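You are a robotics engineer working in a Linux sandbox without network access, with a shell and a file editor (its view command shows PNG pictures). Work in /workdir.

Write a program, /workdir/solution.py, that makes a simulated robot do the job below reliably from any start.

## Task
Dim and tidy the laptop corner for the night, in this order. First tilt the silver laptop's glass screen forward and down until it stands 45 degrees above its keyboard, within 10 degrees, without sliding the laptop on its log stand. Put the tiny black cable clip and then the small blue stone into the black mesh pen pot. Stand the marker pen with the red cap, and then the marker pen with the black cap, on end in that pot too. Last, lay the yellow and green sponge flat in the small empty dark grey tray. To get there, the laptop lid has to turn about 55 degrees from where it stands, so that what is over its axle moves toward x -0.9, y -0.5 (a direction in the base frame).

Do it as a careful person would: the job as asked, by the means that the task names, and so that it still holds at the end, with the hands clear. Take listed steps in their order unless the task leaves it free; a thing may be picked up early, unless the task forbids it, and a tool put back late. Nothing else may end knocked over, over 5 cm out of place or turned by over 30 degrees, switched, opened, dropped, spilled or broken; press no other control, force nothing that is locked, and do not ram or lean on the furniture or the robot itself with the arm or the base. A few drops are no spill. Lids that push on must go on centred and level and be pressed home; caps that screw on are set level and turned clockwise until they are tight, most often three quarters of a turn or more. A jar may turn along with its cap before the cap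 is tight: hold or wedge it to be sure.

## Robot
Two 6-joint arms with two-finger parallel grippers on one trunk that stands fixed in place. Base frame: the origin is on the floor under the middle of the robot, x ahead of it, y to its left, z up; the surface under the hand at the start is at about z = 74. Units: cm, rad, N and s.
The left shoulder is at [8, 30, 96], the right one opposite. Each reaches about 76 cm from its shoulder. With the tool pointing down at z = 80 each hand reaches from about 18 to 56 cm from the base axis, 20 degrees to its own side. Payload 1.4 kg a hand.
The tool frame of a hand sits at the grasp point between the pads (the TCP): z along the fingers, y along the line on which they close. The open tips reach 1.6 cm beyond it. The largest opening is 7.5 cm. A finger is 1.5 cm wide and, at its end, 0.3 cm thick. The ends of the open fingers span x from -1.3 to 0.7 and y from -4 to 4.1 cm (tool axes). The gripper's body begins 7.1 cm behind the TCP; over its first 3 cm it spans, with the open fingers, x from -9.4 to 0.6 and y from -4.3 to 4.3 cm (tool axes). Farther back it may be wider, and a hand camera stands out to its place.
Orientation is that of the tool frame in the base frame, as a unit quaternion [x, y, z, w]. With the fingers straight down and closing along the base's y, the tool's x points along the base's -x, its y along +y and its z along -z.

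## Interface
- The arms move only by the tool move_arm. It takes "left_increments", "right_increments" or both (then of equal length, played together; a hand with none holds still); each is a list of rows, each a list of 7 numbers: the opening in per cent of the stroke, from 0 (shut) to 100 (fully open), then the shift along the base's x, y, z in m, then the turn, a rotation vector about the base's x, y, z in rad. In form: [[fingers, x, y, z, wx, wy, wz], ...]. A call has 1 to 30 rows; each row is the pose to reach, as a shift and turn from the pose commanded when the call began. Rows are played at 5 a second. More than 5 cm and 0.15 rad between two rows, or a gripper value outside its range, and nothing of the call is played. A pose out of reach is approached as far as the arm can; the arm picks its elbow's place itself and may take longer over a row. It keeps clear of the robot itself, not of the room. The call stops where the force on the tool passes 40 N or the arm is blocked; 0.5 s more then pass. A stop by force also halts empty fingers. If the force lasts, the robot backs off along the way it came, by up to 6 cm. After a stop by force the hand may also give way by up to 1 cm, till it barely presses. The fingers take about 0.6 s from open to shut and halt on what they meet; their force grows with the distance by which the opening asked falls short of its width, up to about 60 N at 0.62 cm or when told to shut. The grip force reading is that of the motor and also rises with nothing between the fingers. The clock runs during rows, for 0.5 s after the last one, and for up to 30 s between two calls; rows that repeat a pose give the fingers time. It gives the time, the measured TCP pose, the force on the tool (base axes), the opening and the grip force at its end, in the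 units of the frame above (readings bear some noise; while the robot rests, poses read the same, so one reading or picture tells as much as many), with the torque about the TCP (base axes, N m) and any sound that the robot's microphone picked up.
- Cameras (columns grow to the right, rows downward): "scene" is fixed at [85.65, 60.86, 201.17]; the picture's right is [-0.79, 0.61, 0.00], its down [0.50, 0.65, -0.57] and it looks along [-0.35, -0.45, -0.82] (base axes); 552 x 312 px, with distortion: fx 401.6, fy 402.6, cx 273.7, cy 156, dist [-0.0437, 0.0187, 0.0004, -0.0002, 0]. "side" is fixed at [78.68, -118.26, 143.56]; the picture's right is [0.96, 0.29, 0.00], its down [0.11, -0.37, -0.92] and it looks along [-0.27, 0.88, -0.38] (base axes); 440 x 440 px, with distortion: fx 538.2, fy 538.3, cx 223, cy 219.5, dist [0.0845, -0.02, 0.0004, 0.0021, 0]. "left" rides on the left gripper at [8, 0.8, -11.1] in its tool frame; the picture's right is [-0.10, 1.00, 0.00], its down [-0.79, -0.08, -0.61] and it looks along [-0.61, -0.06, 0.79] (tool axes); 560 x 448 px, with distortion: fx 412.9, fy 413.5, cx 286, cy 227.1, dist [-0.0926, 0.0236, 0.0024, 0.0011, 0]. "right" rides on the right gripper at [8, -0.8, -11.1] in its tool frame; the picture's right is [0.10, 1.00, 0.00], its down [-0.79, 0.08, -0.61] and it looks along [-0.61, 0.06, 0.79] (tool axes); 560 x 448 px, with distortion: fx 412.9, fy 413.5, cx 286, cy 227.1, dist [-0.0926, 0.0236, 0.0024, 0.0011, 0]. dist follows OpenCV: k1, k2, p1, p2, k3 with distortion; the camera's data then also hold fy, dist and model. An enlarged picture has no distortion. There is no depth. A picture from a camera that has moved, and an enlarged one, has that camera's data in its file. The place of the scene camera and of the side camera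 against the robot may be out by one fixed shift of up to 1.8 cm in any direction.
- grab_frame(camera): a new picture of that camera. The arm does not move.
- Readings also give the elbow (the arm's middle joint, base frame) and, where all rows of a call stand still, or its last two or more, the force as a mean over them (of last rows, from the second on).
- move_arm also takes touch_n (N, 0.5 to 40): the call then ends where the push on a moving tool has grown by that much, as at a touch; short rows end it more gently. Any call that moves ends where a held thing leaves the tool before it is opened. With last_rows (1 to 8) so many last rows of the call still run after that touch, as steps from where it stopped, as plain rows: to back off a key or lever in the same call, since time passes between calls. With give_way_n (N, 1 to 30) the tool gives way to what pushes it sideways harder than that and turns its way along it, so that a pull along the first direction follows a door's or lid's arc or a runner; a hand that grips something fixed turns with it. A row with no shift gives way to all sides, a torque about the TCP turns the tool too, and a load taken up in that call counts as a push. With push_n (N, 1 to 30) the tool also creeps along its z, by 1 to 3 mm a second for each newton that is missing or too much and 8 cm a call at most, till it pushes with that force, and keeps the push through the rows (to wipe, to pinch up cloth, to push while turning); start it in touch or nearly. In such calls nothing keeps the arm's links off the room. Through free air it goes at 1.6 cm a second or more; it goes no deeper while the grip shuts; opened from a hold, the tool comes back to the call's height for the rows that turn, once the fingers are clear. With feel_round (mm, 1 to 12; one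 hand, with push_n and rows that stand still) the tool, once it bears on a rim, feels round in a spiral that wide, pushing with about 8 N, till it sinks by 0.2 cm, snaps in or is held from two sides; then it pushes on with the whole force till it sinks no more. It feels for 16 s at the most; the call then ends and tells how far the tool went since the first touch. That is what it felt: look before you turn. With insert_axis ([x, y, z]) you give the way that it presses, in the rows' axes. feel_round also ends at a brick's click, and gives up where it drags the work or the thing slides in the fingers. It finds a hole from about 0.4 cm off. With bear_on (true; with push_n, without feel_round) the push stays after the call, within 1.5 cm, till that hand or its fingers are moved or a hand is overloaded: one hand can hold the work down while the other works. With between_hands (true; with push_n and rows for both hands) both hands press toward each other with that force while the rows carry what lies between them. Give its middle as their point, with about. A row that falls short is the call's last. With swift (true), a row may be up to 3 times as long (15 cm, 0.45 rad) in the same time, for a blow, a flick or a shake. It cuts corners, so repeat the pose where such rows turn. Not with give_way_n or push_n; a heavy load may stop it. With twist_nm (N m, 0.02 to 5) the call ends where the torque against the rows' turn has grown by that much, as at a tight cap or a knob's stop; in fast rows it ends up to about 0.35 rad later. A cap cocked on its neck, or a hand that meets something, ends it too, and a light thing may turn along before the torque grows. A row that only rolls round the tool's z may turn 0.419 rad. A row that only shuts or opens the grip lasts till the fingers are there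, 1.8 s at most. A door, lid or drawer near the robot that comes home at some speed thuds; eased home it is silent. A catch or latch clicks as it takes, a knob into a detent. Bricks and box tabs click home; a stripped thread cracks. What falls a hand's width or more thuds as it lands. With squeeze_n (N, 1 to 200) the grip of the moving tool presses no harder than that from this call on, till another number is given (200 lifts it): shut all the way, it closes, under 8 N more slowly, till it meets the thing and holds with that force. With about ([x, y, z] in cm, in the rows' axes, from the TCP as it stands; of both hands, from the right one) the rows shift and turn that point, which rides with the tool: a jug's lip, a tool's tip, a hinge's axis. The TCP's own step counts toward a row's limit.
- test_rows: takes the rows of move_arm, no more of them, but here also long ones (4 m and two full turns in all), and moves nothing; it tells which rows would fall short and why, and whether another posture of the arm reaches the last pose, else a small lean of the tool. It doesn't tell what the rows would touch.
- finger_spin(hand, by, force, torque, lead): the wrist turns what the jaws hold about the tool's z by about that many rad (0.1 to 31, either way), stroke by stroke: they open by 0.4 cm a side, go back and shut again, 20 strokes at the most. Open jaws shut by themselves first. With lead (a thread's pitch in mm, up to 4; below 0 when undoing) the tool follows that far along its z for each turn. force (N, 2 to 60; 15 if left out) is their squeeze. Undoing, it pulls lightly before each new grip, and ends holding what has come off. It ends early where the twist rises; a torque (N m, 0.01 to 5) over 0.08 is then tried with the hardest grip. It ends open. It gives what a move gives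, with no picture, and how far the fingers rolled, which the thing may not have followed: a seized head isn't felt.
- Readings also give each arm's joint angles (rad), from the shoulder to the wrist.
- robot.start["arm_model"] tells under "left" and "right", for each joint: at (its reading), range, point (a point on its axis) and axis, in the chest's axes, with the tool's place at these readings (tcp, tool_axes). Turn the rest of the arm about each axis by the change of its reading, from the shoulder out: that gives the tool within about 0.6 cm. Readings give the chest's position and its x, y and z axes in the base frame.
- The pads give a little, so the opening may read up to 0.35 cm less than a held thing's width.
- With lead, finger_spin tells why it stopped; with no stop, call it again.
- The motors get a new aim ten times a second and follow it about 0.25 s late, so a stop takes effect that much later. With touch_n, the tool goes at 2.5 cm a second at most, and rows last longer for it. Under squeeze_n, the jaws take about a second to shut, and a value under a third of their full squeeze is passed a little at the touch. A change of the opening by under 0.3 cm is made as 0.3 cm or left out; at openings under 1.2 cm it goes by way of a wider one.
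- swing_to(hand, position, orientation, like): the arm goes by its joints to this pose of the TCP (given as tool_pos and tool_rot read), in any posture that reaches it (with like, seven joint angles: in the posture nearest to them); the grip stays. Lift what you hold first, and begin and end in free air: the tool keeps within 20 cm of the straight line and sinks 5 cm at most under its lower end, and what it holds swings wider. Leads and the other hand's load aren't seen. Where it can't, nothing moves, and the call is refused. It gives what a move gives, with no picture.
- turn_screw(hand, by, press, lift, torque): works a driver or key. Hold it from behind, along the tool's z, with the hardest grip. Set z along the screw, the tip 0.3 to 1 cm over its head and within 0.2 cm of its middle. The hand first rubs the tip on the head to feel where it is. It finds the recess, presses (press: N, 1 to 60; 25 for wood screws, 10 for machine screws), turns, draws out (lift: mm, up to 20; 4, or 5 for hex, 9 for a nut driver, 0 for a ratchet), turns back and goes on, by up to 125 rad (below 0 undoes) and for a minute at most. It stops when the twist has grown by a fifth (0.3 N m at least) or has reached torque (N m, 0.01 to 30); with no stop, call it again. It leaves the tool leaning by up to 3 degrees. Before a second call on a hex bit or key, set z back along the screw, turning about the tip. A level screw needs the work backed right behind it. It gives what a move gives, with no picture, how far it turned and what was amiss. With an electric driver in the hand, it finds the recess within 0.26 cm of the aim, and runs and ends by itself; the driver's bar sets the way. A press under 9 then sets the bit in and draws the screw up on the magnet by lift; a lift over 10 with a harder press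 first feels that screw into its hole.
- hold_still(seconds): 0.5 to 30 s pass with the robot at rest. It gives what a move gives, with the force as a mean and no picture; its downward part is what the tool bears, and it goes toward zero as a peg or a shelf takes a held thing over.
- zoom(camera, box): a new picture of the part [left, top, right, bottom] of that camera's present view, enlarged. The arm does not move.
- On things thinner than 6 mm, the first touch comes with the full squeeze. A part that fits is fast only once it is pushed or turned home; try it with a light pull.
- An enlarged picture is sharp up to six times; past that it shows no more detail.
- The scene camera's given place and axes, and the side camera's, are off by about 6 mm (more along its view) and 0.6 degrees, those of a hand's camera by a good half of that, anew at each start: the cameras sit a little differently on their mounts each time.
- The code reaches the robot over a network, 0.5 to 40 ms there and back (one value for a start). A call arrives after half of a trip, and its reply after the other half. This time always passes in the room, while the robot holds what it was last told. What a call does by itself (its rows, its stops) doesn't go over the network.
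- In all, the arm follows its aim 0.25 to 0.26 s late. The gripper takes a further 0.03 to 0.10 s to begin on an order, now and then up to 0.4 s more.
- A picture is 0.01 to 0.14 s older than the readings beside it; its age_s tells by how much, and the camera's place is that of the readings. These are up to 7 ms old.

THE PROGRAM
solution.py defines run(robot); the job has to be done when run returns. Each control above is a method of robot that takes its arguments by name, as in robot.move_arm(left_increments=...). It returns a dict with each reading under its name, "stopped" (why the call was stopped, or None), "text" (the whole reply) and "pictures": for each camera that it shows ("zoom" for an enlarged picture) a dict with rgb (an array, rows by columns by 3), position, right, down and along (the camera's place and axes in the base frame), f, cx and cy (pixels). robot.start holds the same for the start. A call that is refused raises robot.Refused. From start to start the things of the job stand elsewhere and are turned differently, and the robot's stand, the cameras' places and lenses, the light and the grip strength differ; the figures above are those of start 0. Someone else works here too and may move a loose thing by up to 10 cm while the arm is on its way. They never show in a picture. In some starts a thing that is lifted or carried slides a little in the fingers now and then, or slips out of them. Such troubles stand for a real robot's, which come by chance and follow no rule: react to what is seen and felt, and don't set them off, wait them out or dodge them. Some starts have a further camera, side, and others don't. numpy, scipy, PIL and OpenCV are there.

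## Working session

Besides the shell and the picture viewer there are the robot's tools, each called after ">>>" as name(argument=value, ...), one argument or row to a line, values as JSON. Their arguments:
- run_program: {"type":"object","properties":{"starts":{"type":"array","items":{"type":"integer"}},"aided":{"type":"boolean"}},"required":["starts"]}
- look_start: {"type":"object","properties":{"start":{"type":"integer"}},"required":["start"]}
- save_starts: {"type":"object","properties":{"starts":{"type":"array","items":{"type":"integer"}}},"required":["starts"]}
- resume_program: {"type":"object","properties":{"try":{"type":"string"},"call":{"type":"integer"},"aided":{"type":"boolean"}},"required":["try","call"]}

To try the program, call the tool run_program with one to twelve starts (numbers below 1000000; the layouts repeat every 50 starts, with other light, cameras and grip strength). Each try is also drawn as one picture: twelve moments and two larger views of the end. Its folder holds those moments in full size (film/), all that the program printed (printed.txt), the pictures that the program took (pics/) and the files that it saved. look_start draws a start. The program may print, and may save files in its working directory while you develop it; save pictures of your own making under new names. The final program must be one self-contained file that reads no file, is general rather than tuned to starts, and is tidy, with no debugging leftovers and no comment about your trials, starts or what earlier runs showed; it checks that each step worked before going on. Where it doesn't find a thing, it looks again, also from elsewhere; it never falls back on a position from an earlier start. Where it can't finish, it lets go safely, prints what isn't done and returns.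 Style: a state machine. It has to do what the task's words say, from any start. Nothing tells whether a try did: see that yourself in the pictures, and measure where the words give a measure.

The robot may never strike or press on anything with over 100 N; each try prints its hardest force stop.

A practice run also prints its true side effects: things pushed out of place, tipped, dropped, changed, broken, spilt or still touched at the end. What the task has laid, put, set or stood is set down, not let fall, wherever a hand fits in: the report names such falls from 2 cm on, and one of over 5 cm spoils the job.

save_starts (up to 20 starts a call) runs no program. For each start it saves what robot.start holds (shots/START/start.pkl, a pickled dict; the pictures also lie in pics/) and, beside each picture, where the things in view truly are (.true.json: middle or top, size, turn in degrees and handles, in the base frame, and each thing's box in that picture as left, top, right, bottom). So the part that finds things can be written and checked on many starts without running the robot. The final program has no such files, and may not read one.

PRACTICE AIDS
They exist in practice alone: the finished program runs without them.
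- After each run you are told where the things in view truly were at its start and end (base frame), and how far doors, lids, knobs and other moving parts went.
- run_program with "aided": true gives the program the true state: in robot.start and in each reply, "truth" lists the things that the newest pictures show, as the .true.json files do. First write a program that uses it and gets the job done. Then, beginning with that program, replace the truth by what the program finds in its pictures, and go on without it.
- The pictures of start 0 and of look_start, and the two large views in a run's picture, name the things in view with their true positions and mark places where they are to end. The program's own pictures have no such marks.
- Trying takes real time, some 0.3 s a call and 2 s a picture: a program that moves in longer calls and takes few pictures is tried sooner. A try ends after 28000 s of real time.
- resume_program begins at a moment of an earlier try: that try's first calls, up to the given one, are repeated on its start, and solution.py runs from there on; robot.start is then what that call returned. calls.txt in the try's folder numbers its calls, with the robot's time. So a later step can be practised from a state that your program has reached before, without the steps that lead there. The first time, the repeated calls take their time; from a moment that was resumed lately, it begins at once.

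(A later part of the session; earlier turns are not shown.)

```bash
cd /workdir; cat src/p5_plans.py
```

```text
# ------------------------------------------------------------------------------------ plans

CLUTTER_HEIGHT = 6.5                 # taken for whatever stands on the desk and is not known
AMPLE = 2.5                          # more clearance than this is no better
ARMS_APART = 2.5                     # the robot halts an arm this near to the other
HOVER = 6.0
HOOK = (FINGER_EDGE, 0, -1.5)        # the point of the fingers that draws the lid


@dataclass
class Hold:
    """A thing in the hand: its pose in tool axes and, for a marker, which end is its foot."""
    kind: Kind
    pose: np.ndarray
    foot: int = 0
    width: float = 0.0

    def __post_init__(self):
        """The fingers centre what they grip, and square it up if it is long."""
        inside = (0, 0, self.kind.size[2] / 2)
        middle, side = apply(self.pose, inside), self.pose[:3, 1]
        if self.kind in (*MARKERS, SPONGE):
            self.pose = turn(*np.cross(side, (0, np.sign(side[1]), 0))) @ self.pose
        self.pose = placed(self.pose, middle * [1, 0, 1], inside)

    def parts(self):
        return [apply(self.pose, part.points) for part in self.kind.parts]

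    def ends(self):
        """A marker's foot and head in tool axes."""
        return apply(self.pose, [(end * MARKER_END, 0, MARKER_AXIS) for end in (self.foot, -self.foot)])

    def spheres(self):
        length, width, height = self.kind.size
        radius = min(width, height) / 2
        xs = np.linspace(radius - length / 2, length / 2 - radius, int(length / radius) - 1)
        points = list(product(xs, {radius - width / 2, width / 2 - radius}, (height / 2,)))
        return np.c_[apply(self.pose, points), np.full(len(points), radius)]


def find_held(view, tool, hold):
    """The hold of a marker as the other hand's camera shows it, or None. It may have turned between the fingers."""
    grip = np.array([apply(invert(hold.pose), (0, 0, 0))[0], 0, MARKER_AXIS])
    kind = replace(hold.kind, parts=tuple(replace(part, points=part.points - grip) for part in hold.kind.parts))
    camera, view.camera = view.camera, invert(tool @ hold.pose @ shift(*grip)) @ view.camera
    leeway = np.array([0.7, 0.5, 0.7, 0.04, 0.1])
    fits = [refine(Thing(kind, (x, 0, 0, 0, pitch), "tone"), [view], (12, 7, 4), leeway)
            for x in (0, -0.9, 0.9) for pitch in np.arange(-7, 8) * 0.09]
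    quality, best = max(((edge_match(marker, [view]) - np.abs(marker.state) @ (0.03, 0.03, 0.03, 0, 0.1), marker)
                         for marker in fits), key=lambda fit: fit[0])
    view.camera = camera
    print("held", round(quality, 2), best.state)
    return replace(hold, pose=hold.pose @ shift(*grip) @ best.pose @ shift(*-grip)) if quality > 0.4 else None


def resting(kind, pose):
    return Thing(kind, (*pose[:2, 3], DESK, np.arctan2(pose[1, 0], pose[0, 0]), 0))


@dataclass
class Plan:
    """A pose for the tool, how good it is and how far the fingers are open there."""
    score: float
    pose: np.ndarray
    opening: float = 0.0
    hold: Hold = None
    heading: float = 0.0             # for a marker, the way in which the hand faces
    way_in: list = None              # its foot's places, from the pot's middle, with its directions there ...
    way_up: list = None              # ... and the same once the foot is down


def best_of(plans):
    return max(filter(None, plans), key=lambda plan: plan.score, default=None)


def outside(excess):
    """The signed distance from a box, given by how much a point exceeds it along each axis."""
    return np.linalg.norm(np.maximum(excess, 0), axis=-1) + np.minimum(excess.max(axis=-1), 0)


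class Room:
    """Everything that an arm and its load have to keep clear of."""

    def __init__(self, scene, arm, hold=None, ignore=()):
        self.arm, self.scene = arm, scene
        self.load = hold.spheres() if hold else np.zeros((0, 4))
        self.pot = scene.things.get(POT)
        boxes = [(shift(-5, 0, 76), (36, 100, 20))]
        for kind, thing in scene.things.items():
            if kind is LID:
                level = shift(*thing.state[:3]) @ turn(z=thing.state[3])
                boxes.append((level @ shift(10.5, 0, -5.2), (24.5, LID_WIDTH + 1, 11)))
                if kind not in ignore:
                    boxes.append((thing.pose @ shift(x=LID_LENGTH / 2), (LID_LENGTH + 0.5, LID_WIDTH + 0.5, 1.4)))
            elif kind is not POT and kind not in ignore:
                boxes.append((thing.pose @ shift(z=kind.size[2] / 2), kind.size))
        self.boxes = np.array([invert(pose)[:3] for pose, _ in boxes])
        self.halves = np.array([size for _, size in boxes]) / 2
        other = next(other for other in scene.arms if other is not arm)
        fingers = [(*apply(other.tool(), (x, y * other.width, z)), radius)
                   for x, z, radius in ((-0.5, 0, 1.8), (-2.5, -4, 3.3)) for y in (-0.5, 0.5)]
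        markers = [(*point + self.pot.state[:3], MARKER_RADIUS) for points in scene.standing.values() for point in points]
        self.spheres = np.r_[other.skin(other.joints, other.width)[-25:], fingers] + [0, 0, 0, ARMS_APART]
        self.spheres = np.vstack([self.spheres, *markers])

    def distances(self, points):
        """How far each point is from the nearest thing, the desk's top aside."""
        local = np.einsum("bij,pj->pbi", self.boxes[..., :3], points) + self.boxes[..., 3]
        distances = [outside(np.abs(local) - self.halves).min(axis=1),
                     outside(np.c_[self.scene.from_clutter(points), points[:, 2] - DESK - CLUTTER_HEIGHT]),
                     (np.linalg.norm(points[:, None] - self.spheres[:, :3], axis=2) - self.spheres[:, 3]).min(axis=1)]
        if self.pot:
            radius = np.linalg.norm(points[:, :2] - self.pot.state[:2], axis=1)
            wall = np.abs(radius - POT_RADIUS + POT_WALL / 2) - POT_WALL / 2
            distances.append(outside(np.c_[wall, points[:, 2] - DESK - POT_HEIGHT]))
        return np.min(distances, axis=0)

    def clearance(self, joints, width, landing=False):
        """The least gap round the arm and its load. On landing, load and fingertips may meet the desk."""
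        skin = self.arm.skin(joints, width)
        hand = skin[:-7]
        column = np.linalg.norm(hand[:, :2] - self.arm.base[:2], axis=1) - hand[:, 3] - 5.0
        if not landing:
            skin = np.r_[skin, np.c_[apply(self.arm.tool(joints), self.load[:, :3]), self.load[:, 3]]]
        above = skin[:, 2] - skin[:, 3] - DESK + (skin[:, 3] < 1.3) * (AMPLE if landing else 0)
        return min((self.distances(skin[:, :3]) - skin[:, 3]).min(), above.min(), column.min())

    def gap(self, poses, width, landing=False):
        """The least clearance in these poses, up to what is ample; below 0 if one is out of reach."""
        gap = AMPLE
        for pose in poses:
            joints = self.arm.solve(pose)
            if joints is None or gap < 0:
                return -99.0
            limit = np.minimum(joints - JOINT_LOW, JOINT_HIGH - joints).min()
            gap = min(gap, 30 * limit, max(0.35, 25 * (joints[2] - STRETCHED)), self.clearance(joints, width, landing))
        return gap

    def route(self, goal, width):
        """A joint path to the goal that keeps clear of everything."""
        arm = self.arm

        def raised(joints, height):
            pose = arm.tool(joints)
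            inward = -toward(joints[0])
            options = (arm.solve(shift(*(height * share * UP + back * inward)) @ pose)
                       for share in (1, 0.5) for back in (0, 4, 8))
            return next((option for option in options if option is not None and option[2] > STRETCHED + 0.1), joints)

        def margin(path):
            steps = [arm.joints] + arm.subdivide(arm.joints, path, 2.5)
            gaps = np.array([self.clearance(joints, width) for joints in steps])
            count = np.arange(len(steps))
            needed = np.minimum(np.minimum(gaps[0] + 0.5 * count, gaps[-1] + 0.5 * count[::-1]), AMPLE + 1)
            return (gaps - needed).min() + 0.4

        hubs = [arm.solve(placed(pointing(0, tilt), arm.base + (x, 0, 4))) for x, tilt in ((28, 0.3), (32, 0.9))]
        paths = [[goal]] + [[raised(arm.joints, height), *hub, raised(goal, height), goal]
                            for hub in ([], hubs[:1], hubs[1:]) for height in (4, 9, 15)]
        best = (-np.inf, None)
        for path in paths:
            best = max(best, (margin(path), path), key=lambda option: option[0])
            if best[0] >= 0:
                break
        if best[0] < -2.0:
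            raise Setback("there is no clear way")
        return best[1]

    def distrust(self, pose):
        """What a pose loses by being like those that have failed."""
        steps = [difference(pose, failed) for failed in self.scene.failures]
        return sum(2 * np.exp(-np.linalg.norm(step[:3]) / 2 - np.linalg.norm(step[3:]) / 0.3) for step in steps)

    def bearing(self, point):
        return np.arctan2(*(point[:2] - self.arm.base[:2])[::-1])


def share_in_view(arm, pose, hidden, points):
    """The share of these points that the camera would show in a pose of the tool."""
    return np.mean(sample(hidden, project(arm.lens, pose @ arm.camera_mount(), points), outside=1) == 0)


def viewpoints(room, thing, width, load=(), like=None):
    """Poses from which the hand's camera sees a thing well, the best first; if possible, turned like a given one."""
    arm, corners = room.arm, apply(thing.pose, thing.kind.points)
    hidden, mount, middle = hand_mask(arm, width, load), arm.camera_mount(), corners.mean(axis=0)
    turns = [(pointing(room.bearing(middle) + turned, tilt), 2 + abs(turned))
             for turned in (0, -0.5, 0.5, -1.0, 1.0) for tilt in (-0.15, 0.05, 0.25, 0.45)]
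    plans = []
    for (pose, cost), distance, pixel in product(turns + ([] if like is None else [(like, 0)]), (23, 28, 34, 41),
                                                 ((286, 100), (286, 135), (130, 120), (440, 120))):
        ray = np.linalg.solve(arm.lens, (*pixel, 1))
        pose = placed(pose, middle, apply(mount, distance * ray / np.linalg.norm(ray)))
        shown = share_in_view(arm, pose, hidden, corners)
        if shown < 0.7 or room.gap([pose], width) < AMPLE:
            continue
        sight = np.linspace(middle, apply(pose, mount[:3, 3]), 12)[1:7]
        blocked = thing.kind is not POT and room.distances(sight + [0, 0, 1.5]).min() < 1.5
        plans.append(Plan(20 * shown - 0.1 * distance - cost - abs(pixel[0] - 286) / 200 - 5 * blocked, pose))
    poses = []
    for plan in sorted(plans, key=lambda plan: -plan.score):
        if all(np.linalg.norm((plan.pose @ mount - pose @ mount)[:2, 3]) > 11 for pose in poses):
            poses.append(plan.pose)
    return poses


def watchpoints(room, tool, hold):
    """Poses from which a hand's camera sees, from the side, the other hand hold a marker over the pot."""
    arm, pot = room.arm, room.pot
    points = np.r_[pot.state[:3] + ring(5, 8, POT_HEIGHT), pot.state[:3] + ring(4, 4), np.linspace(*apply(tool, hold.ends()), 6)]
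    hidden, mount = hand_mask(arm, STROKE), arm.camera_mount()
    middle, plans = pot.state[:3] + (POT_HEIGHT + 2) * UP, []
    for heading, tilt, distance, row in product(
            np.arange(-1.6, -0.1, 0.2), (0.2, 0.35, 0.5, 0.65, 0.8), (27, 32, 38, 45, 53), (150, 190)):
        ray = np.linalg.solve(arm.lens, (286, row, 1))
        pose = placed(pointing(heading, tilt), middle, apply(mount, distance * ray / np.linalg.norm(ray)))
        shown = share_in_view(arm, pose, hidden, points)
        gap = room.gap([pose, shift(z=3) @ pose, shift(y=-2) @ pose], STROKE) if shown > 0.85 else 0
        if gap < 1.2:
            continue
        eye = apply(pose, mount[:3, 3])
        blocked = np.mean((room.distances(np.linspace(points[:-1], eye, 16)[4:].reshape(-1, 3)) < 1).reshape(12, -1).any(axis=0))
        sight = (middle - eye) / distance
        sideways = abs(sight @ tool[:3, 1]) / np.linalg.norm(sight[:2])
        plans.append(Plan(10 * (shown - blocked) + 5 * sideways + 2 * gap - 0.07 * distance - 4 * abs(sight[2] + 0.6), pose))
    return [plan.pose for plan in sorted(plans, key=lambda plan: -plan.score)]


def pinch(spot, heading, tilt, lean, tip_height, opening):
    """The pose whose fingers close on a spot, with their lowest corner this high above the desk."""
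    pose = turn(z=heading) @ turn(x=lean) @ pointing(0, tilt)
    tips = DESK + tip_height + FINGER_EDGE * abs(np.sin(tilt)) + opening / 2 * abs(np.sin(lean))
    return placed(pose, spot, (0, 0, TIP - (spot[2] - tips) / -pose[2, 2]))


def grasps(room, thing):
    """The ways to take a thing from the desk."""
    kind, yaw = thing.kind, thing.state[3]
    if kind in MARKERS:
        ways = [((end * (MARKER_END - 1.9), 0, MARKER_AXIS), yaw + (end < 0) * np.pi, -end, 0.2 * (end < 0))
                for end in (1, -1)]
        ways += [((0, 0, MARKER_AXIS), yaw + turned, 0, 0) for turned in (0, np.pi)]
        tip_height, openings = 0.1, (4.6, 3.5)
    elif kind is SPONGE:
        ways = [((x, 0, 2.3), yaw + turned, 0, 0.3 * abs(x)) for x in (0, -2, 2) for turned in (0, np.pi)]
        tip_height, openings = 1.6, (STROKE,)
    elif kind is STONE:
        ways = [((0, 0, 1.2), yaw + turned, 0, 0.8 * abs(np.sin(turned))) for turned in np.arange(12) * np.pi / 6]
        tip_height, openings = 0.3, (5.6, 4.8)
    else:
        ways = [((0, 0, 0.7), yaw + turned, 0, 0.5 * abs(np.sin(turned))) for turned in np.arange(4) * np.pi / 2]
        tip_height, openings = 0.15, (4.6, 3.8)
    plans = []
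    for (spot, heading, foot, cost), tilt, lean, opening in product(
            ways, (-0.42, -0.28, -0.14, 0, 0.14, 0.28, 0.42, 0.6), (0,) if kind is SPONGE else (0, -0.2, 0.2), openings):
        pose = pinch(apply(thing.pose, spot), heading, tilt, lean, thing.state[2] - DESK + tip_height, opening)
        gap = room.gap([pose, shift(z=HOVER) @ pose], opening, landing=True)
        if gap > 0:
            cost += 0.3 * (openings[0] - opening) + 5 * abs(lean) + (0 if kind in MARKERS else 1.5 * abs(tilt))
            cost += 0.2 * abs(wrapped(heading - room.bearing(thing.state)))
            cost += room.distrust(pose)
            plans.append(Plan(gap - cost, pose, opening, Hold(kind, invert(pose) @ thing.pose, foot, kind.size[1])))
    return sorted(plans, key=lambda plan: -plan.score)


def plan_lowering(room, hold):
    """The pose that holds a small thing as deep in the pot as the fingers can go and open. The far side
    is best: it leaves the near side of the floor to the markers."""
    rim, opening = np.r_[room.pot.state[:2], DESK + POT_HEIGHT], hold.width + 0.7
    options = product((0, -0.3, 0.3), (0.25, 0.4, 0.55, 0.7, 0.85), np.arange(0.5, 4.1, 0.5), (0, 0.6, 1.2, 1.8))
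    best = None
    for score, turned, tilt, depth, far in sorted(((o[2] + 1.3 * o[3] - abs(o[0]), *o) for o in options), reverse=True):
        if best and best.score > score + 8:
            break
        heading = room.bearing(rim) + turned
        pose = placed(pointing(heading, tilt), rim - depth * UP + far * toward(heading), (0, 0, TIP))
        gap = room.gap([pose, shift(z=depth + 3) @ pose], opening)
        if gap > 0.3:
            best = best_of((best, Plan(score + 10 * min(gap, 0.8) - room.distrust(pose), pose, opening)))
    return best


def floor_room(scene, spots):
    """How much room a marker's foot has at these spots of the pot's floor."""
    taken = [(*spot, 1.75 if kind is STONE else 1.3) for kind, spot in scene.lying.items()]
    taken += [(*points[0, :2], MARKER_RADIUS - 0.1) for points in scene.standing.values()]
    taken = np.array(taken + [(*spot, 0.6) for spot in scene.blocked] + [(99, 99, 0)])
    return (np.linalg.norm(spots[:, None, :2] - taken[:, :2], axis=2) - taken[:, 2]).min(axis=1) - MARKER_RADIUS


def landings(scene, bearing):
    """Spots by the pot's wall at which a marker's foot may come down, with their scores. The first
    marker leaves a good spot to the second, if it can a nearer one."""
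    spots = ring(2.8, 24, POT_FLOOR)
    free = floor_room(scene, spots)
    scores = 4 * np.tanh(1.2 * free + 0.25)
    if not scene.standing:
        left = np.minimum(free, np.linalg.norm(spots[:, None] - spots, axis=2) - 2.4)
        second = (2.5 * np.tanh(1.2 * left + 0.25) - 0.15 * spots @ toward(bearing)).max(axis=1)
        scores += second - second.max()
    return zip(spots, scores)


def beside_marker(scene, way):
    """What a marker's way scores by keeping clear of one that stands in the pot. A nudge does little harm."""
    swept = np.array([foot + np.linspace(0, 1.4, 12)[:, None] * lean for foot, lean in way]).reshape(-1, 1, 3)
    gaps = [np.linalg.norm(swept - other, axis=-1).min() - 2 * MARKER_RADIUS for other in scene.standing.values()]
    return min(gaps + [1.0]) + 2 * min(gaps + [0.0])


def ways_in(scene, spot):
    """The ways, with their scores, on which a marker's foot goes from over the rim to a spot of the floor."""
    heights = (5.4, 4.2, 2.4, 0.6, -1.3) if scene.standing else (3.0, 1.8, 0.6, -1.3)
    for entry, share in product(np.r_[ring(2.1, 12, POT_HEIGHT), ring(1.1, 6, POT_HEIGHT)], (0.5, 0.8)):
        gate, lean = entry * [share, share, 1], entry - spot
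        places = [gate + height * UP for height in heights] + [(entry + spot) / 2 + 1.2 * UP]
        way = [(place, lean) for place in places + [spot + height * UP for height in (3.2, 1.3, 0)]]
        past = min([np.linalg.norm((gate - other[-1])[:2]) - 2.9 for other in scene.standing.values()] + [0])
        if np.linalg.norm(lean[:2]) < 3.6:
            cost = 2 * np.linalg.norm(gate[:2]) * (share - 0.5) + 0.4 * np.linalg.norm((entry - 0.4 * spot)[:2])
            yield beside_marker(scene, way[3:]) + 3 * past - cost, way


def ways_up(scene, spot, bearing):
    """The ways, with their scores, on which a marker's foot slides inward from a spot and its head goes toward
    the rim, where it comes to rest. The first marker sweeps the middle of the floor clear on its way."""
    for inward, turned in product((0.42, 0.65, 0.8), (0, 0.6, -0.6, 1.2, -1.2, 2.0, -2.0, np.pi)):
        foot, rest = spot * [inward, inward, 1], apply(turn(z=turned), spot * [0.82, 0.82, 0]) + POT_HEIGHT * UP
        swept, lean = foot if scene.standing else spot * [0.12, 0.12, 1], rest - foot
        way = [(swept + 0.4 * UP, lean), (foot + 0.4 * UP, lean), (foot, lean)]
        crowded = -min(floor_room(scene, foot[None])[0] + 0.3, 0) if scene.standing else -0.3 * rest @ toward(bearing)
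        yield beside_marker(scene, way) - 0.8 * np.linalg.norm(lean[:2]) - 4 * inward - crowded, way


def standing_pose(hold, heading, foot, lean):
    """The pose that holds a marker with its foot at a place and its head in a direction from there."""
    ends = hold.ends()
    axis = (ends[1] - ends[0]) / (2 * MARKER_END)
    pose = pointing(heading, np.arctan2(-axis[0], -axis[2]))
    return placed(turn(*np.cross(pose[:3, :3] @ axis, lean / np.linalg.norm(lean))) @ pose, foot, ends[0])


def plan_standing(scene, room, hold):
    """The way on which a marker goes to a free spot of the pot's floor and is set upright there."""
    middle, opening = room.pot.state[:3], hold.width + 1.6
    bearing = room.bearing(middle)

    def first_clear(ways, heading, steps):
        for score, way in ways:
            poses = (standing_pose(hold, heading, middle + way[step][0], way[step][1]) for step in steps)
            gap = room.gap(poses, opening, landing=True)
            if gap > 0.25:
                return score + 2 * min(gap, 1.0), way
        return -np.inf, None

    options = []
    for spot, score in landings(scene, bearing):
        inward, upward = (sorted(ways, key=lambda way: -way[0])[:10]
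                          for ways in (ways_in(scene, spot), ways_up(scene, spot, bearing)))
        options += [(score - 0.5 * abs(turned), inward, upward, bearing + turned) for turned in (0, -0.35, 0.35, -0.7, 0.7)]
    best = None
    for score, inward, upward, heading in sorted(options, key=lambda o: -(o[0] + o[1][0][0] + o[2][0][0]))[:60]:
        if best and best.score > score + inward[0][0] + upward[0][0] + 3.2:
            break
        up_score, way_up = first_clear(upward, heading, (-1, 0))
        in_score, way_in = first_clear(inward if way_up else (), heading, (-1, 0, -5, -3))
        if way_in:
            pose = standing_pose(hold, heading, middle + way_in[-1][0], way_in[-1][1])
            score += in_score + up_score - room.distrust(pose)
            best = best_of((best, Plan(score, pose, opening, None, heading, way_in, way_up)))
    return best


def plan_laying(room, hold, tray):
    """The pose that lays the sponge in the tray. Where the arm must lean to reach it, the near edge lands first."""
    near = np.sign(apply(invert(tray.pose), room.arm.base)[1])
    edge = near * SPONGE.size[1] / 2
    plans = []
    for turned, lean, along in product((0, np.pi), (0, 0.1, 0.2, 0.3, 0.4), (0, -0.7, 0.7)):
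        rest = shift(along, edge - 0.6 * near * lean, TRAY_FLOOR) @ turn(x=-near * lean) @ shift(y=-edge) @ turn(z=turned)
        pose = tray.pose @ rest @ invert(hold.pose)
        gap = room.gap([pose, shift(z=HOVER) @ pose], STROKE, landing=True)
        if gap > 0.3:
            plans.append(Plan(min(gap, 1.5) - 6 * lean - 0.7 * abs(along) - room.distrust(pose), pose, STROKE))
    return best_of(plans)


def plan_placing(scene, arm, hold):
    """The pose that takes a held thing to where it belongs, or None."""
    if hold.kind is SPONGE:
        return plan_laying(Room(scene, arm, hold, (SPONGE, TRAY)), hold, scene.things[TRAY])
    room = Room(scene, arm, hold, (hold.kind,))
    if hold.kind in MARKERS:
        return plan_standing(scene, room, hold) if hold.foot else None
    return plan_lowering(room, hold)


def plan_grasp(scene, arm, thing):
    """The best way to take a thing, and whether the thing can then be placed without taking it anew."""
    in_tray = scene.things[TRAY].covers(thing.state[:3], 0)
    options = grasps(Room(scene, arm, ignore=(thing.kind, TRAY if in_tray else None)), thing)
    if thing.kind in (CLIP, STONE) or not options:
        return next(iter(options), None), True
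    firsts = {}
    for option in options:
        firsts.setdefault(tuple(np.round(option.hold.pose[[0, 0, 2], [3, 0, 0]] * [0.5, 1, 10])), option)
    pairs = ((option, plan_placing(scene, arm, option.hold)) for option in firsts.values())
    direct = best_of(islice((replace(option, score=option.score + placing.score) for option, placing in pairs if placing), 5))
    return (direct, True) if direct else (options[0], False)


def plan_setting_down(room, hold, count=12):
    """Poses that put a held thing back on a bare part of the desk, lying as it lay before."""
    plans = []
    for x, y, yaw in product(np.arange(29, 48, 3), np.arange(-45, -10, 3), np.arange(8) * np.pi / 4):
        rest = shift(x, y, DESK + 0.1) @ turn(z=yaw)
        pose = rest @ invert(hold.pose)
        spheres = hold.spheres()
        free = (room.distances(apply(pose, spheres[:, :3])) - spheres[:, 3]).min()
        if free > 1.5:
            plans.append(Plan(min(free, 4.0) - 0.05 * np.hypot(x - 36, y + 28), pose, hold.width + 1.6))
    plans.sort(key=lambda plan: -plan.score)
    reachable = (plan for plan in plans if room.gap([plan.pose, shift(z=HOVER) @ plan.pose], plan.opening, True) > 1)
    return list(islice(reachable, count))


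def plan_tilting(room, lid, angle):
    """Poses in which a finger's straight edge hooks over the lid's top edge and draws it to an angle."""
    plans = []
    for along, turned, tilt in product((0, -5), (0, -0.15, -0.3), np.arange(0.5, 1.2, 0.1)):
        poses = []
        for share in np.linspace(0, 1, 14):
            now = (lid.state[4] + 3 * DEG) * (1 - share) + angle * share
            edge = apply(thing_pose(np.r_[lid.state[:4], now]), (LID_LENGTH, along, 0.3))
            pose = pointing(lid.state[3] + np.pi + turned, tilt * (1 - share) + 0.8 * share)
            poses.append(placed(pose, edge, HOOK))
        poses = [shift(z=4.5) @ poses[0], *poses, shift(z=5) @ poses[-1]]
        if room.gap(poses, 0) >= AMPLE:
            plans.append((tilt + 0.02 * abs(along) + 0.3 * abs(turned), poses))
    return min(plans, key=lambda plan: plan[0], default=(0, None))[1]
```

```bash
cd /workdir; cat src/p4_scene.py
```

```text
# ------------------------------------------------------------------------------------ scene

SURE = 0.55                          # the match from which a thing counts as seen
NEARBY = np.array([1.0, 1.0, 0.1, 0.3, 1e-3])


class Scene:
    """What all the pictures tell together: where the things are and how the arms err."""

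    def __init__(self, arms):
        self.arms = arms
        self.views = []
        self.things = {}
        self.lying = {}                  # where the clip and the stone lie, from the pot's middle
        self.standing = {}               # points along the markers in the pot, from its middle
        self.blocked = []                # spots at which a marker did not reach the pot's floor
        self.failures = []               # tool poses in which something went wrong
        self.bare = np.zeros(MAP_X.shape, bool)       # the cells of the map in which the desk has been seen
        self.clutter = np.full(MAP_X.shape, 99.0, np.float32)

    def attach(self, thing, view, sighting):
        """Counts the edges round a sighting in one picture as those of this thing."""
        view.outlines[thing] = view.outline(sighting, 3)

    def adjust(self, scales=(6, 3, 2), arms=None):
        """Fits the arms' errors, each picture's joint play and all things to all edges that these arms have seen."""
        arms = arms or self.arms
        views = [view for view in self.views if view.outlines and view.arm in arms]
        things = list(dict.fromkeys(thing for view in views for thing in view.outlines))
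        sizes = [ARM_ERRORS] * len(arms) + [6] * len(views) + [5] * len(things)
        slots = dict(zip([*arms, *views, *things], np.split(np.arange(sum(sizes)), np.cumsum(sizes))))
        stiffness = np.concatenate([np.ones(sum(sizes) - 5 * len(things))] + [t.leeway ** -2.0 for t in things])
        for scale in scales:
            strain = np.concatenate([arm.errors for arm in arms] + [view.play for view in views]
                                    + [thing.state - thing.expected for thing in things])
            matrix, pull = np.diag(stiffness), stiffness * strain
            for view in views:
                for thing, outline in view.outlines.items():
                    errors, by_state, by_camera = view.misfit(outline, thing)
                    rows = np.c_[by_camera @ view.motion, by_state]
                    slot = np.r_[slots[view.arm], slots[view], slots[thing]]
                    weighted = rows.T * weights(errors, scale)
                    matrix[np.ix_(slot, slot)] += weighted @ rows
                    pull[slot] += weighted @ errors
            step = -np.linalg.solve(matrix, pull)
            for arm in arms:
                arm.calibrate(arm.errors + step[slots[arm]])
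            for thing in things:
                thing.state += step[slots[thing]]
            for view in views:
                view.play += step[slots[view]]
            for view in self.views:
                view.camera = view.locate(np.r_[view.arm.errors, view.play])

    def survey(self, views):
        """Calibrates an arm on the plainest things in its pictures, then finds all things in them."""
        find_fingertips(views)
        self.views += views
        for kind in (SPONGE, TRAY, POT, RED_MARKER, STONE):
            finds = [(view, sighting) for view in views
                     for quality, sighting in search(kind, [view], most=2) if quality > SURE]
            groups = [[(view, other) for view, other in finds if sighting.resembles(other)] for _, sighting in finds]
            group = max(groups, key=len, default=[])
            if len(group) > 1:
                thing = group[0][1].copy()
                for view, sighting in group:
                    sighting.state[3] = thing.state[3] + wrapped(sighting.state[3] - thing.state[3], kind.period)
                    self.attach(thing, view, sighting)
        self.adjust((200, 60, 20, 8, 4, 2, 2))
        for view in views:
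            view.outlines.clear()
        self.map_clutter(views)
        for kind in DESK_KINDS:
            self.find(kind, views)
        self.adjust()
        self.map_clutter(views)

    def renew(self, kinds, views):
        """Finds these things anew, wherever they are now; returns those that the pictures do not show.
        The black marker is found before the clip, which its cap resembles."""
        sought = [kind for kind in DESK_KINDS if kind in kinds or kind is BLACK_MARKER and CLIP in kinds]
        earlier = {kind: self.things.pop(kind) for kind in sought if kind in self.things}
        self.map_clutter(views)
        near = {kind: earlier.get(kind) for kind in (POT, TRAY)}
        missing = {kind for kind in sought if self.find(kind, views, near.get(kind)) is None} & kinds
        self.things = {**earlier, **self.things}
        self.adjust()
        self.map_clutter(views)
        return missing

    def observe(self, view, wanted=None):
        """Adds a picture; returns the wanted thing as it shows it, if that is about where it was."""
        self.views.append(view)
        sightings = {kind: self.confirm(kind, view, kind in (wanted, POT)) for kind in DESK_KINDS}
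        self.adjust((4, 2))
        return sightings.get(wanted)

    def find(self, kind, views, near=None):
        """Searches these pictures for a thing, if asked only near where it was, and takes note of what it finds."""
        others = [thing for other, thing in self.things.items() if other not in (kind, LID)]
        for quality, thing in search(kind, views):
            taken = any(other.covers(thing.state[:3], 0.3) for other in others)
            if quality > SURE and self.lies_free(thing) and not taken and thing.distance(near or thing) < 14:
                self.things[kind] = thing
                for view in views:
                    self.confirm(kind, view)
                return thing
        return None

    def lies_free(self, thing):
        """Whether there is bare desk round a thing, as there is not round a key or a knot that looks like it."""
        length, width, _ = thing.kind.size
        around = np.vstack([slab(length + 2 * gap, width + 2 * gap, width / 2 + gap, 0, 0, steps=7) for gap in (1.2, 2.2)])
        return np.mean(self.from_clutter(apply(thing.pose, around)) > 0) > 0.4

    def confirm(self, kind, view, follow=False):
        """The thing as this picture shows it, if it shows it where it was; to follow it, also a little way off."""
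        thing = self.things.get(kind)
        if thing is None or view.sees(thing) < (0.25 if follow else 0.6):
            return None
        sighting = thing.copy()
        seen = fit(sighting, [view], NEARBY) > SURE * (0.6 if kind in MARKERS and follow else 0.9)
        if seen and (follow or sighting.distance(thing) < 1.0):
            if sighting.distance(thing) > 1.0:
                thing = self.things[kind] = sighting.copy()
            if thing.cue is None:
                self.attach(thing, view, sighting)
        if kind is POT and (seen or view.sees(thing) < 0.6):
            view.hide(apply(thing.pose, kind.points))
        return sighting if seen else None

    def align(self, view):
        """Calibrates an arm so that this picture shows the pot where the other arm has found it."""
        pot = self.things[POT].copy()
        sightings = [Thing(POT, pot.state + [0, 0, lift, 0, 0]) for lift in (0, -1.2, 1.2)]
        quality, sighting = max(((fit_rim(seed, [view], 4.0), seed) for seed in sightings), key=lambda find: find[0])
        print("align", round(quality, 2), sighting.state[:3] - pot.state[:3])
        if quality > 0.7 * SURE:
            pot.leeway = np.array([0.1, 0.1, 0.03, 1.0, 1e-3])
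            self.views.append(view)
            self.attach(pot, view, sighting)
            self.adjust((100, 30, 10, 4, 2), [view.arm])
            self.views.pop()

    def find_lid(self, view):
        """The lid as this picture shows it, or None."""
        quality, sighting = search_lid(view)
        if quality < SURE:
            return None
        self.views.append(view)
        self.attach(self.things.setdefault(LID, sighting.copy()), view, sighting)
        view.reset()
        self.adjust((100, 30, 10, 4, 2))
        return sighting

    def measure_lid(self, view):
        """The lid's angle in this picture, or None."""
        seeds = [Thing(LID, np.r_[self.things[LID].state[:4], angle]) for angle in np.arange(15, 115, 5) * DEG]
        fits = [refine(seed, [view], (14, 7, 4), np.array([0.7, 0.7, 0.7, 0.03, 0.1])) for seed in seeds]
        lid = max(fits, key=lambda fit: match(fit, [view]))
        if match(lid, [view]) < SURE:
            return None
        self.things[LID].state[4] = lid.state[4]
        return lid.state[4]

    def map_clutter(self, views):
        """Finds, for each cell, how far it is from anything that is neither bare desk nor a known thing."""
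        values, shown = from_above(views, "desk", DESK)
        known = np.zeros(MAP_X.shape, np.uint8)
        for kind, thing in self.things.items():
            if kind is not LID:
                corners = apply(thing.pose, slab(*kind.size[:2], 0.5, 0, 0))[:, :2]
                cv2.fillConvexPoly(known, hull(cells_at(corners)).astype(np.int32), 1)
        self.bare |= ((values * shown).max(axis=0) > 0.5) | (cv2.dilate(known, round_brush(7)) > 0)
        bare = cv2.morphologyEx(self.bare.astype(np.uint8), cv2.MORPH_CLOSE, round_brush(3))
        _, labels = cv2.connectedComponents(cv2.morphologyEx(bare, cv2.MORPH_OPEN, round_brush(4)))
        desk = labels == np.bincount(labels.ravel(), labels.ravel() > 0).argmax()
        front = MAP_X[0, np.argmax(desk.sum(axis=0) > 20 / CELL)]
        free = (desk | (MAP_X < front + 1)).astype(np.uint8)
        self.clutter = CELL * (cv2.distanceTransform(free, cv2.DIST_L2, 3)
                               - cv2.distanceTransform(1 - free, cv2.DIST_L2, 3))

    def from_clutter(self, points):
        """How far these points are from clutter, as seen from above; below 0 within it."""
        return sample(self.clutter, np.clip(cells_at(points), 0, np.array(MAP_X.shape[::-1]) - 1))
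```

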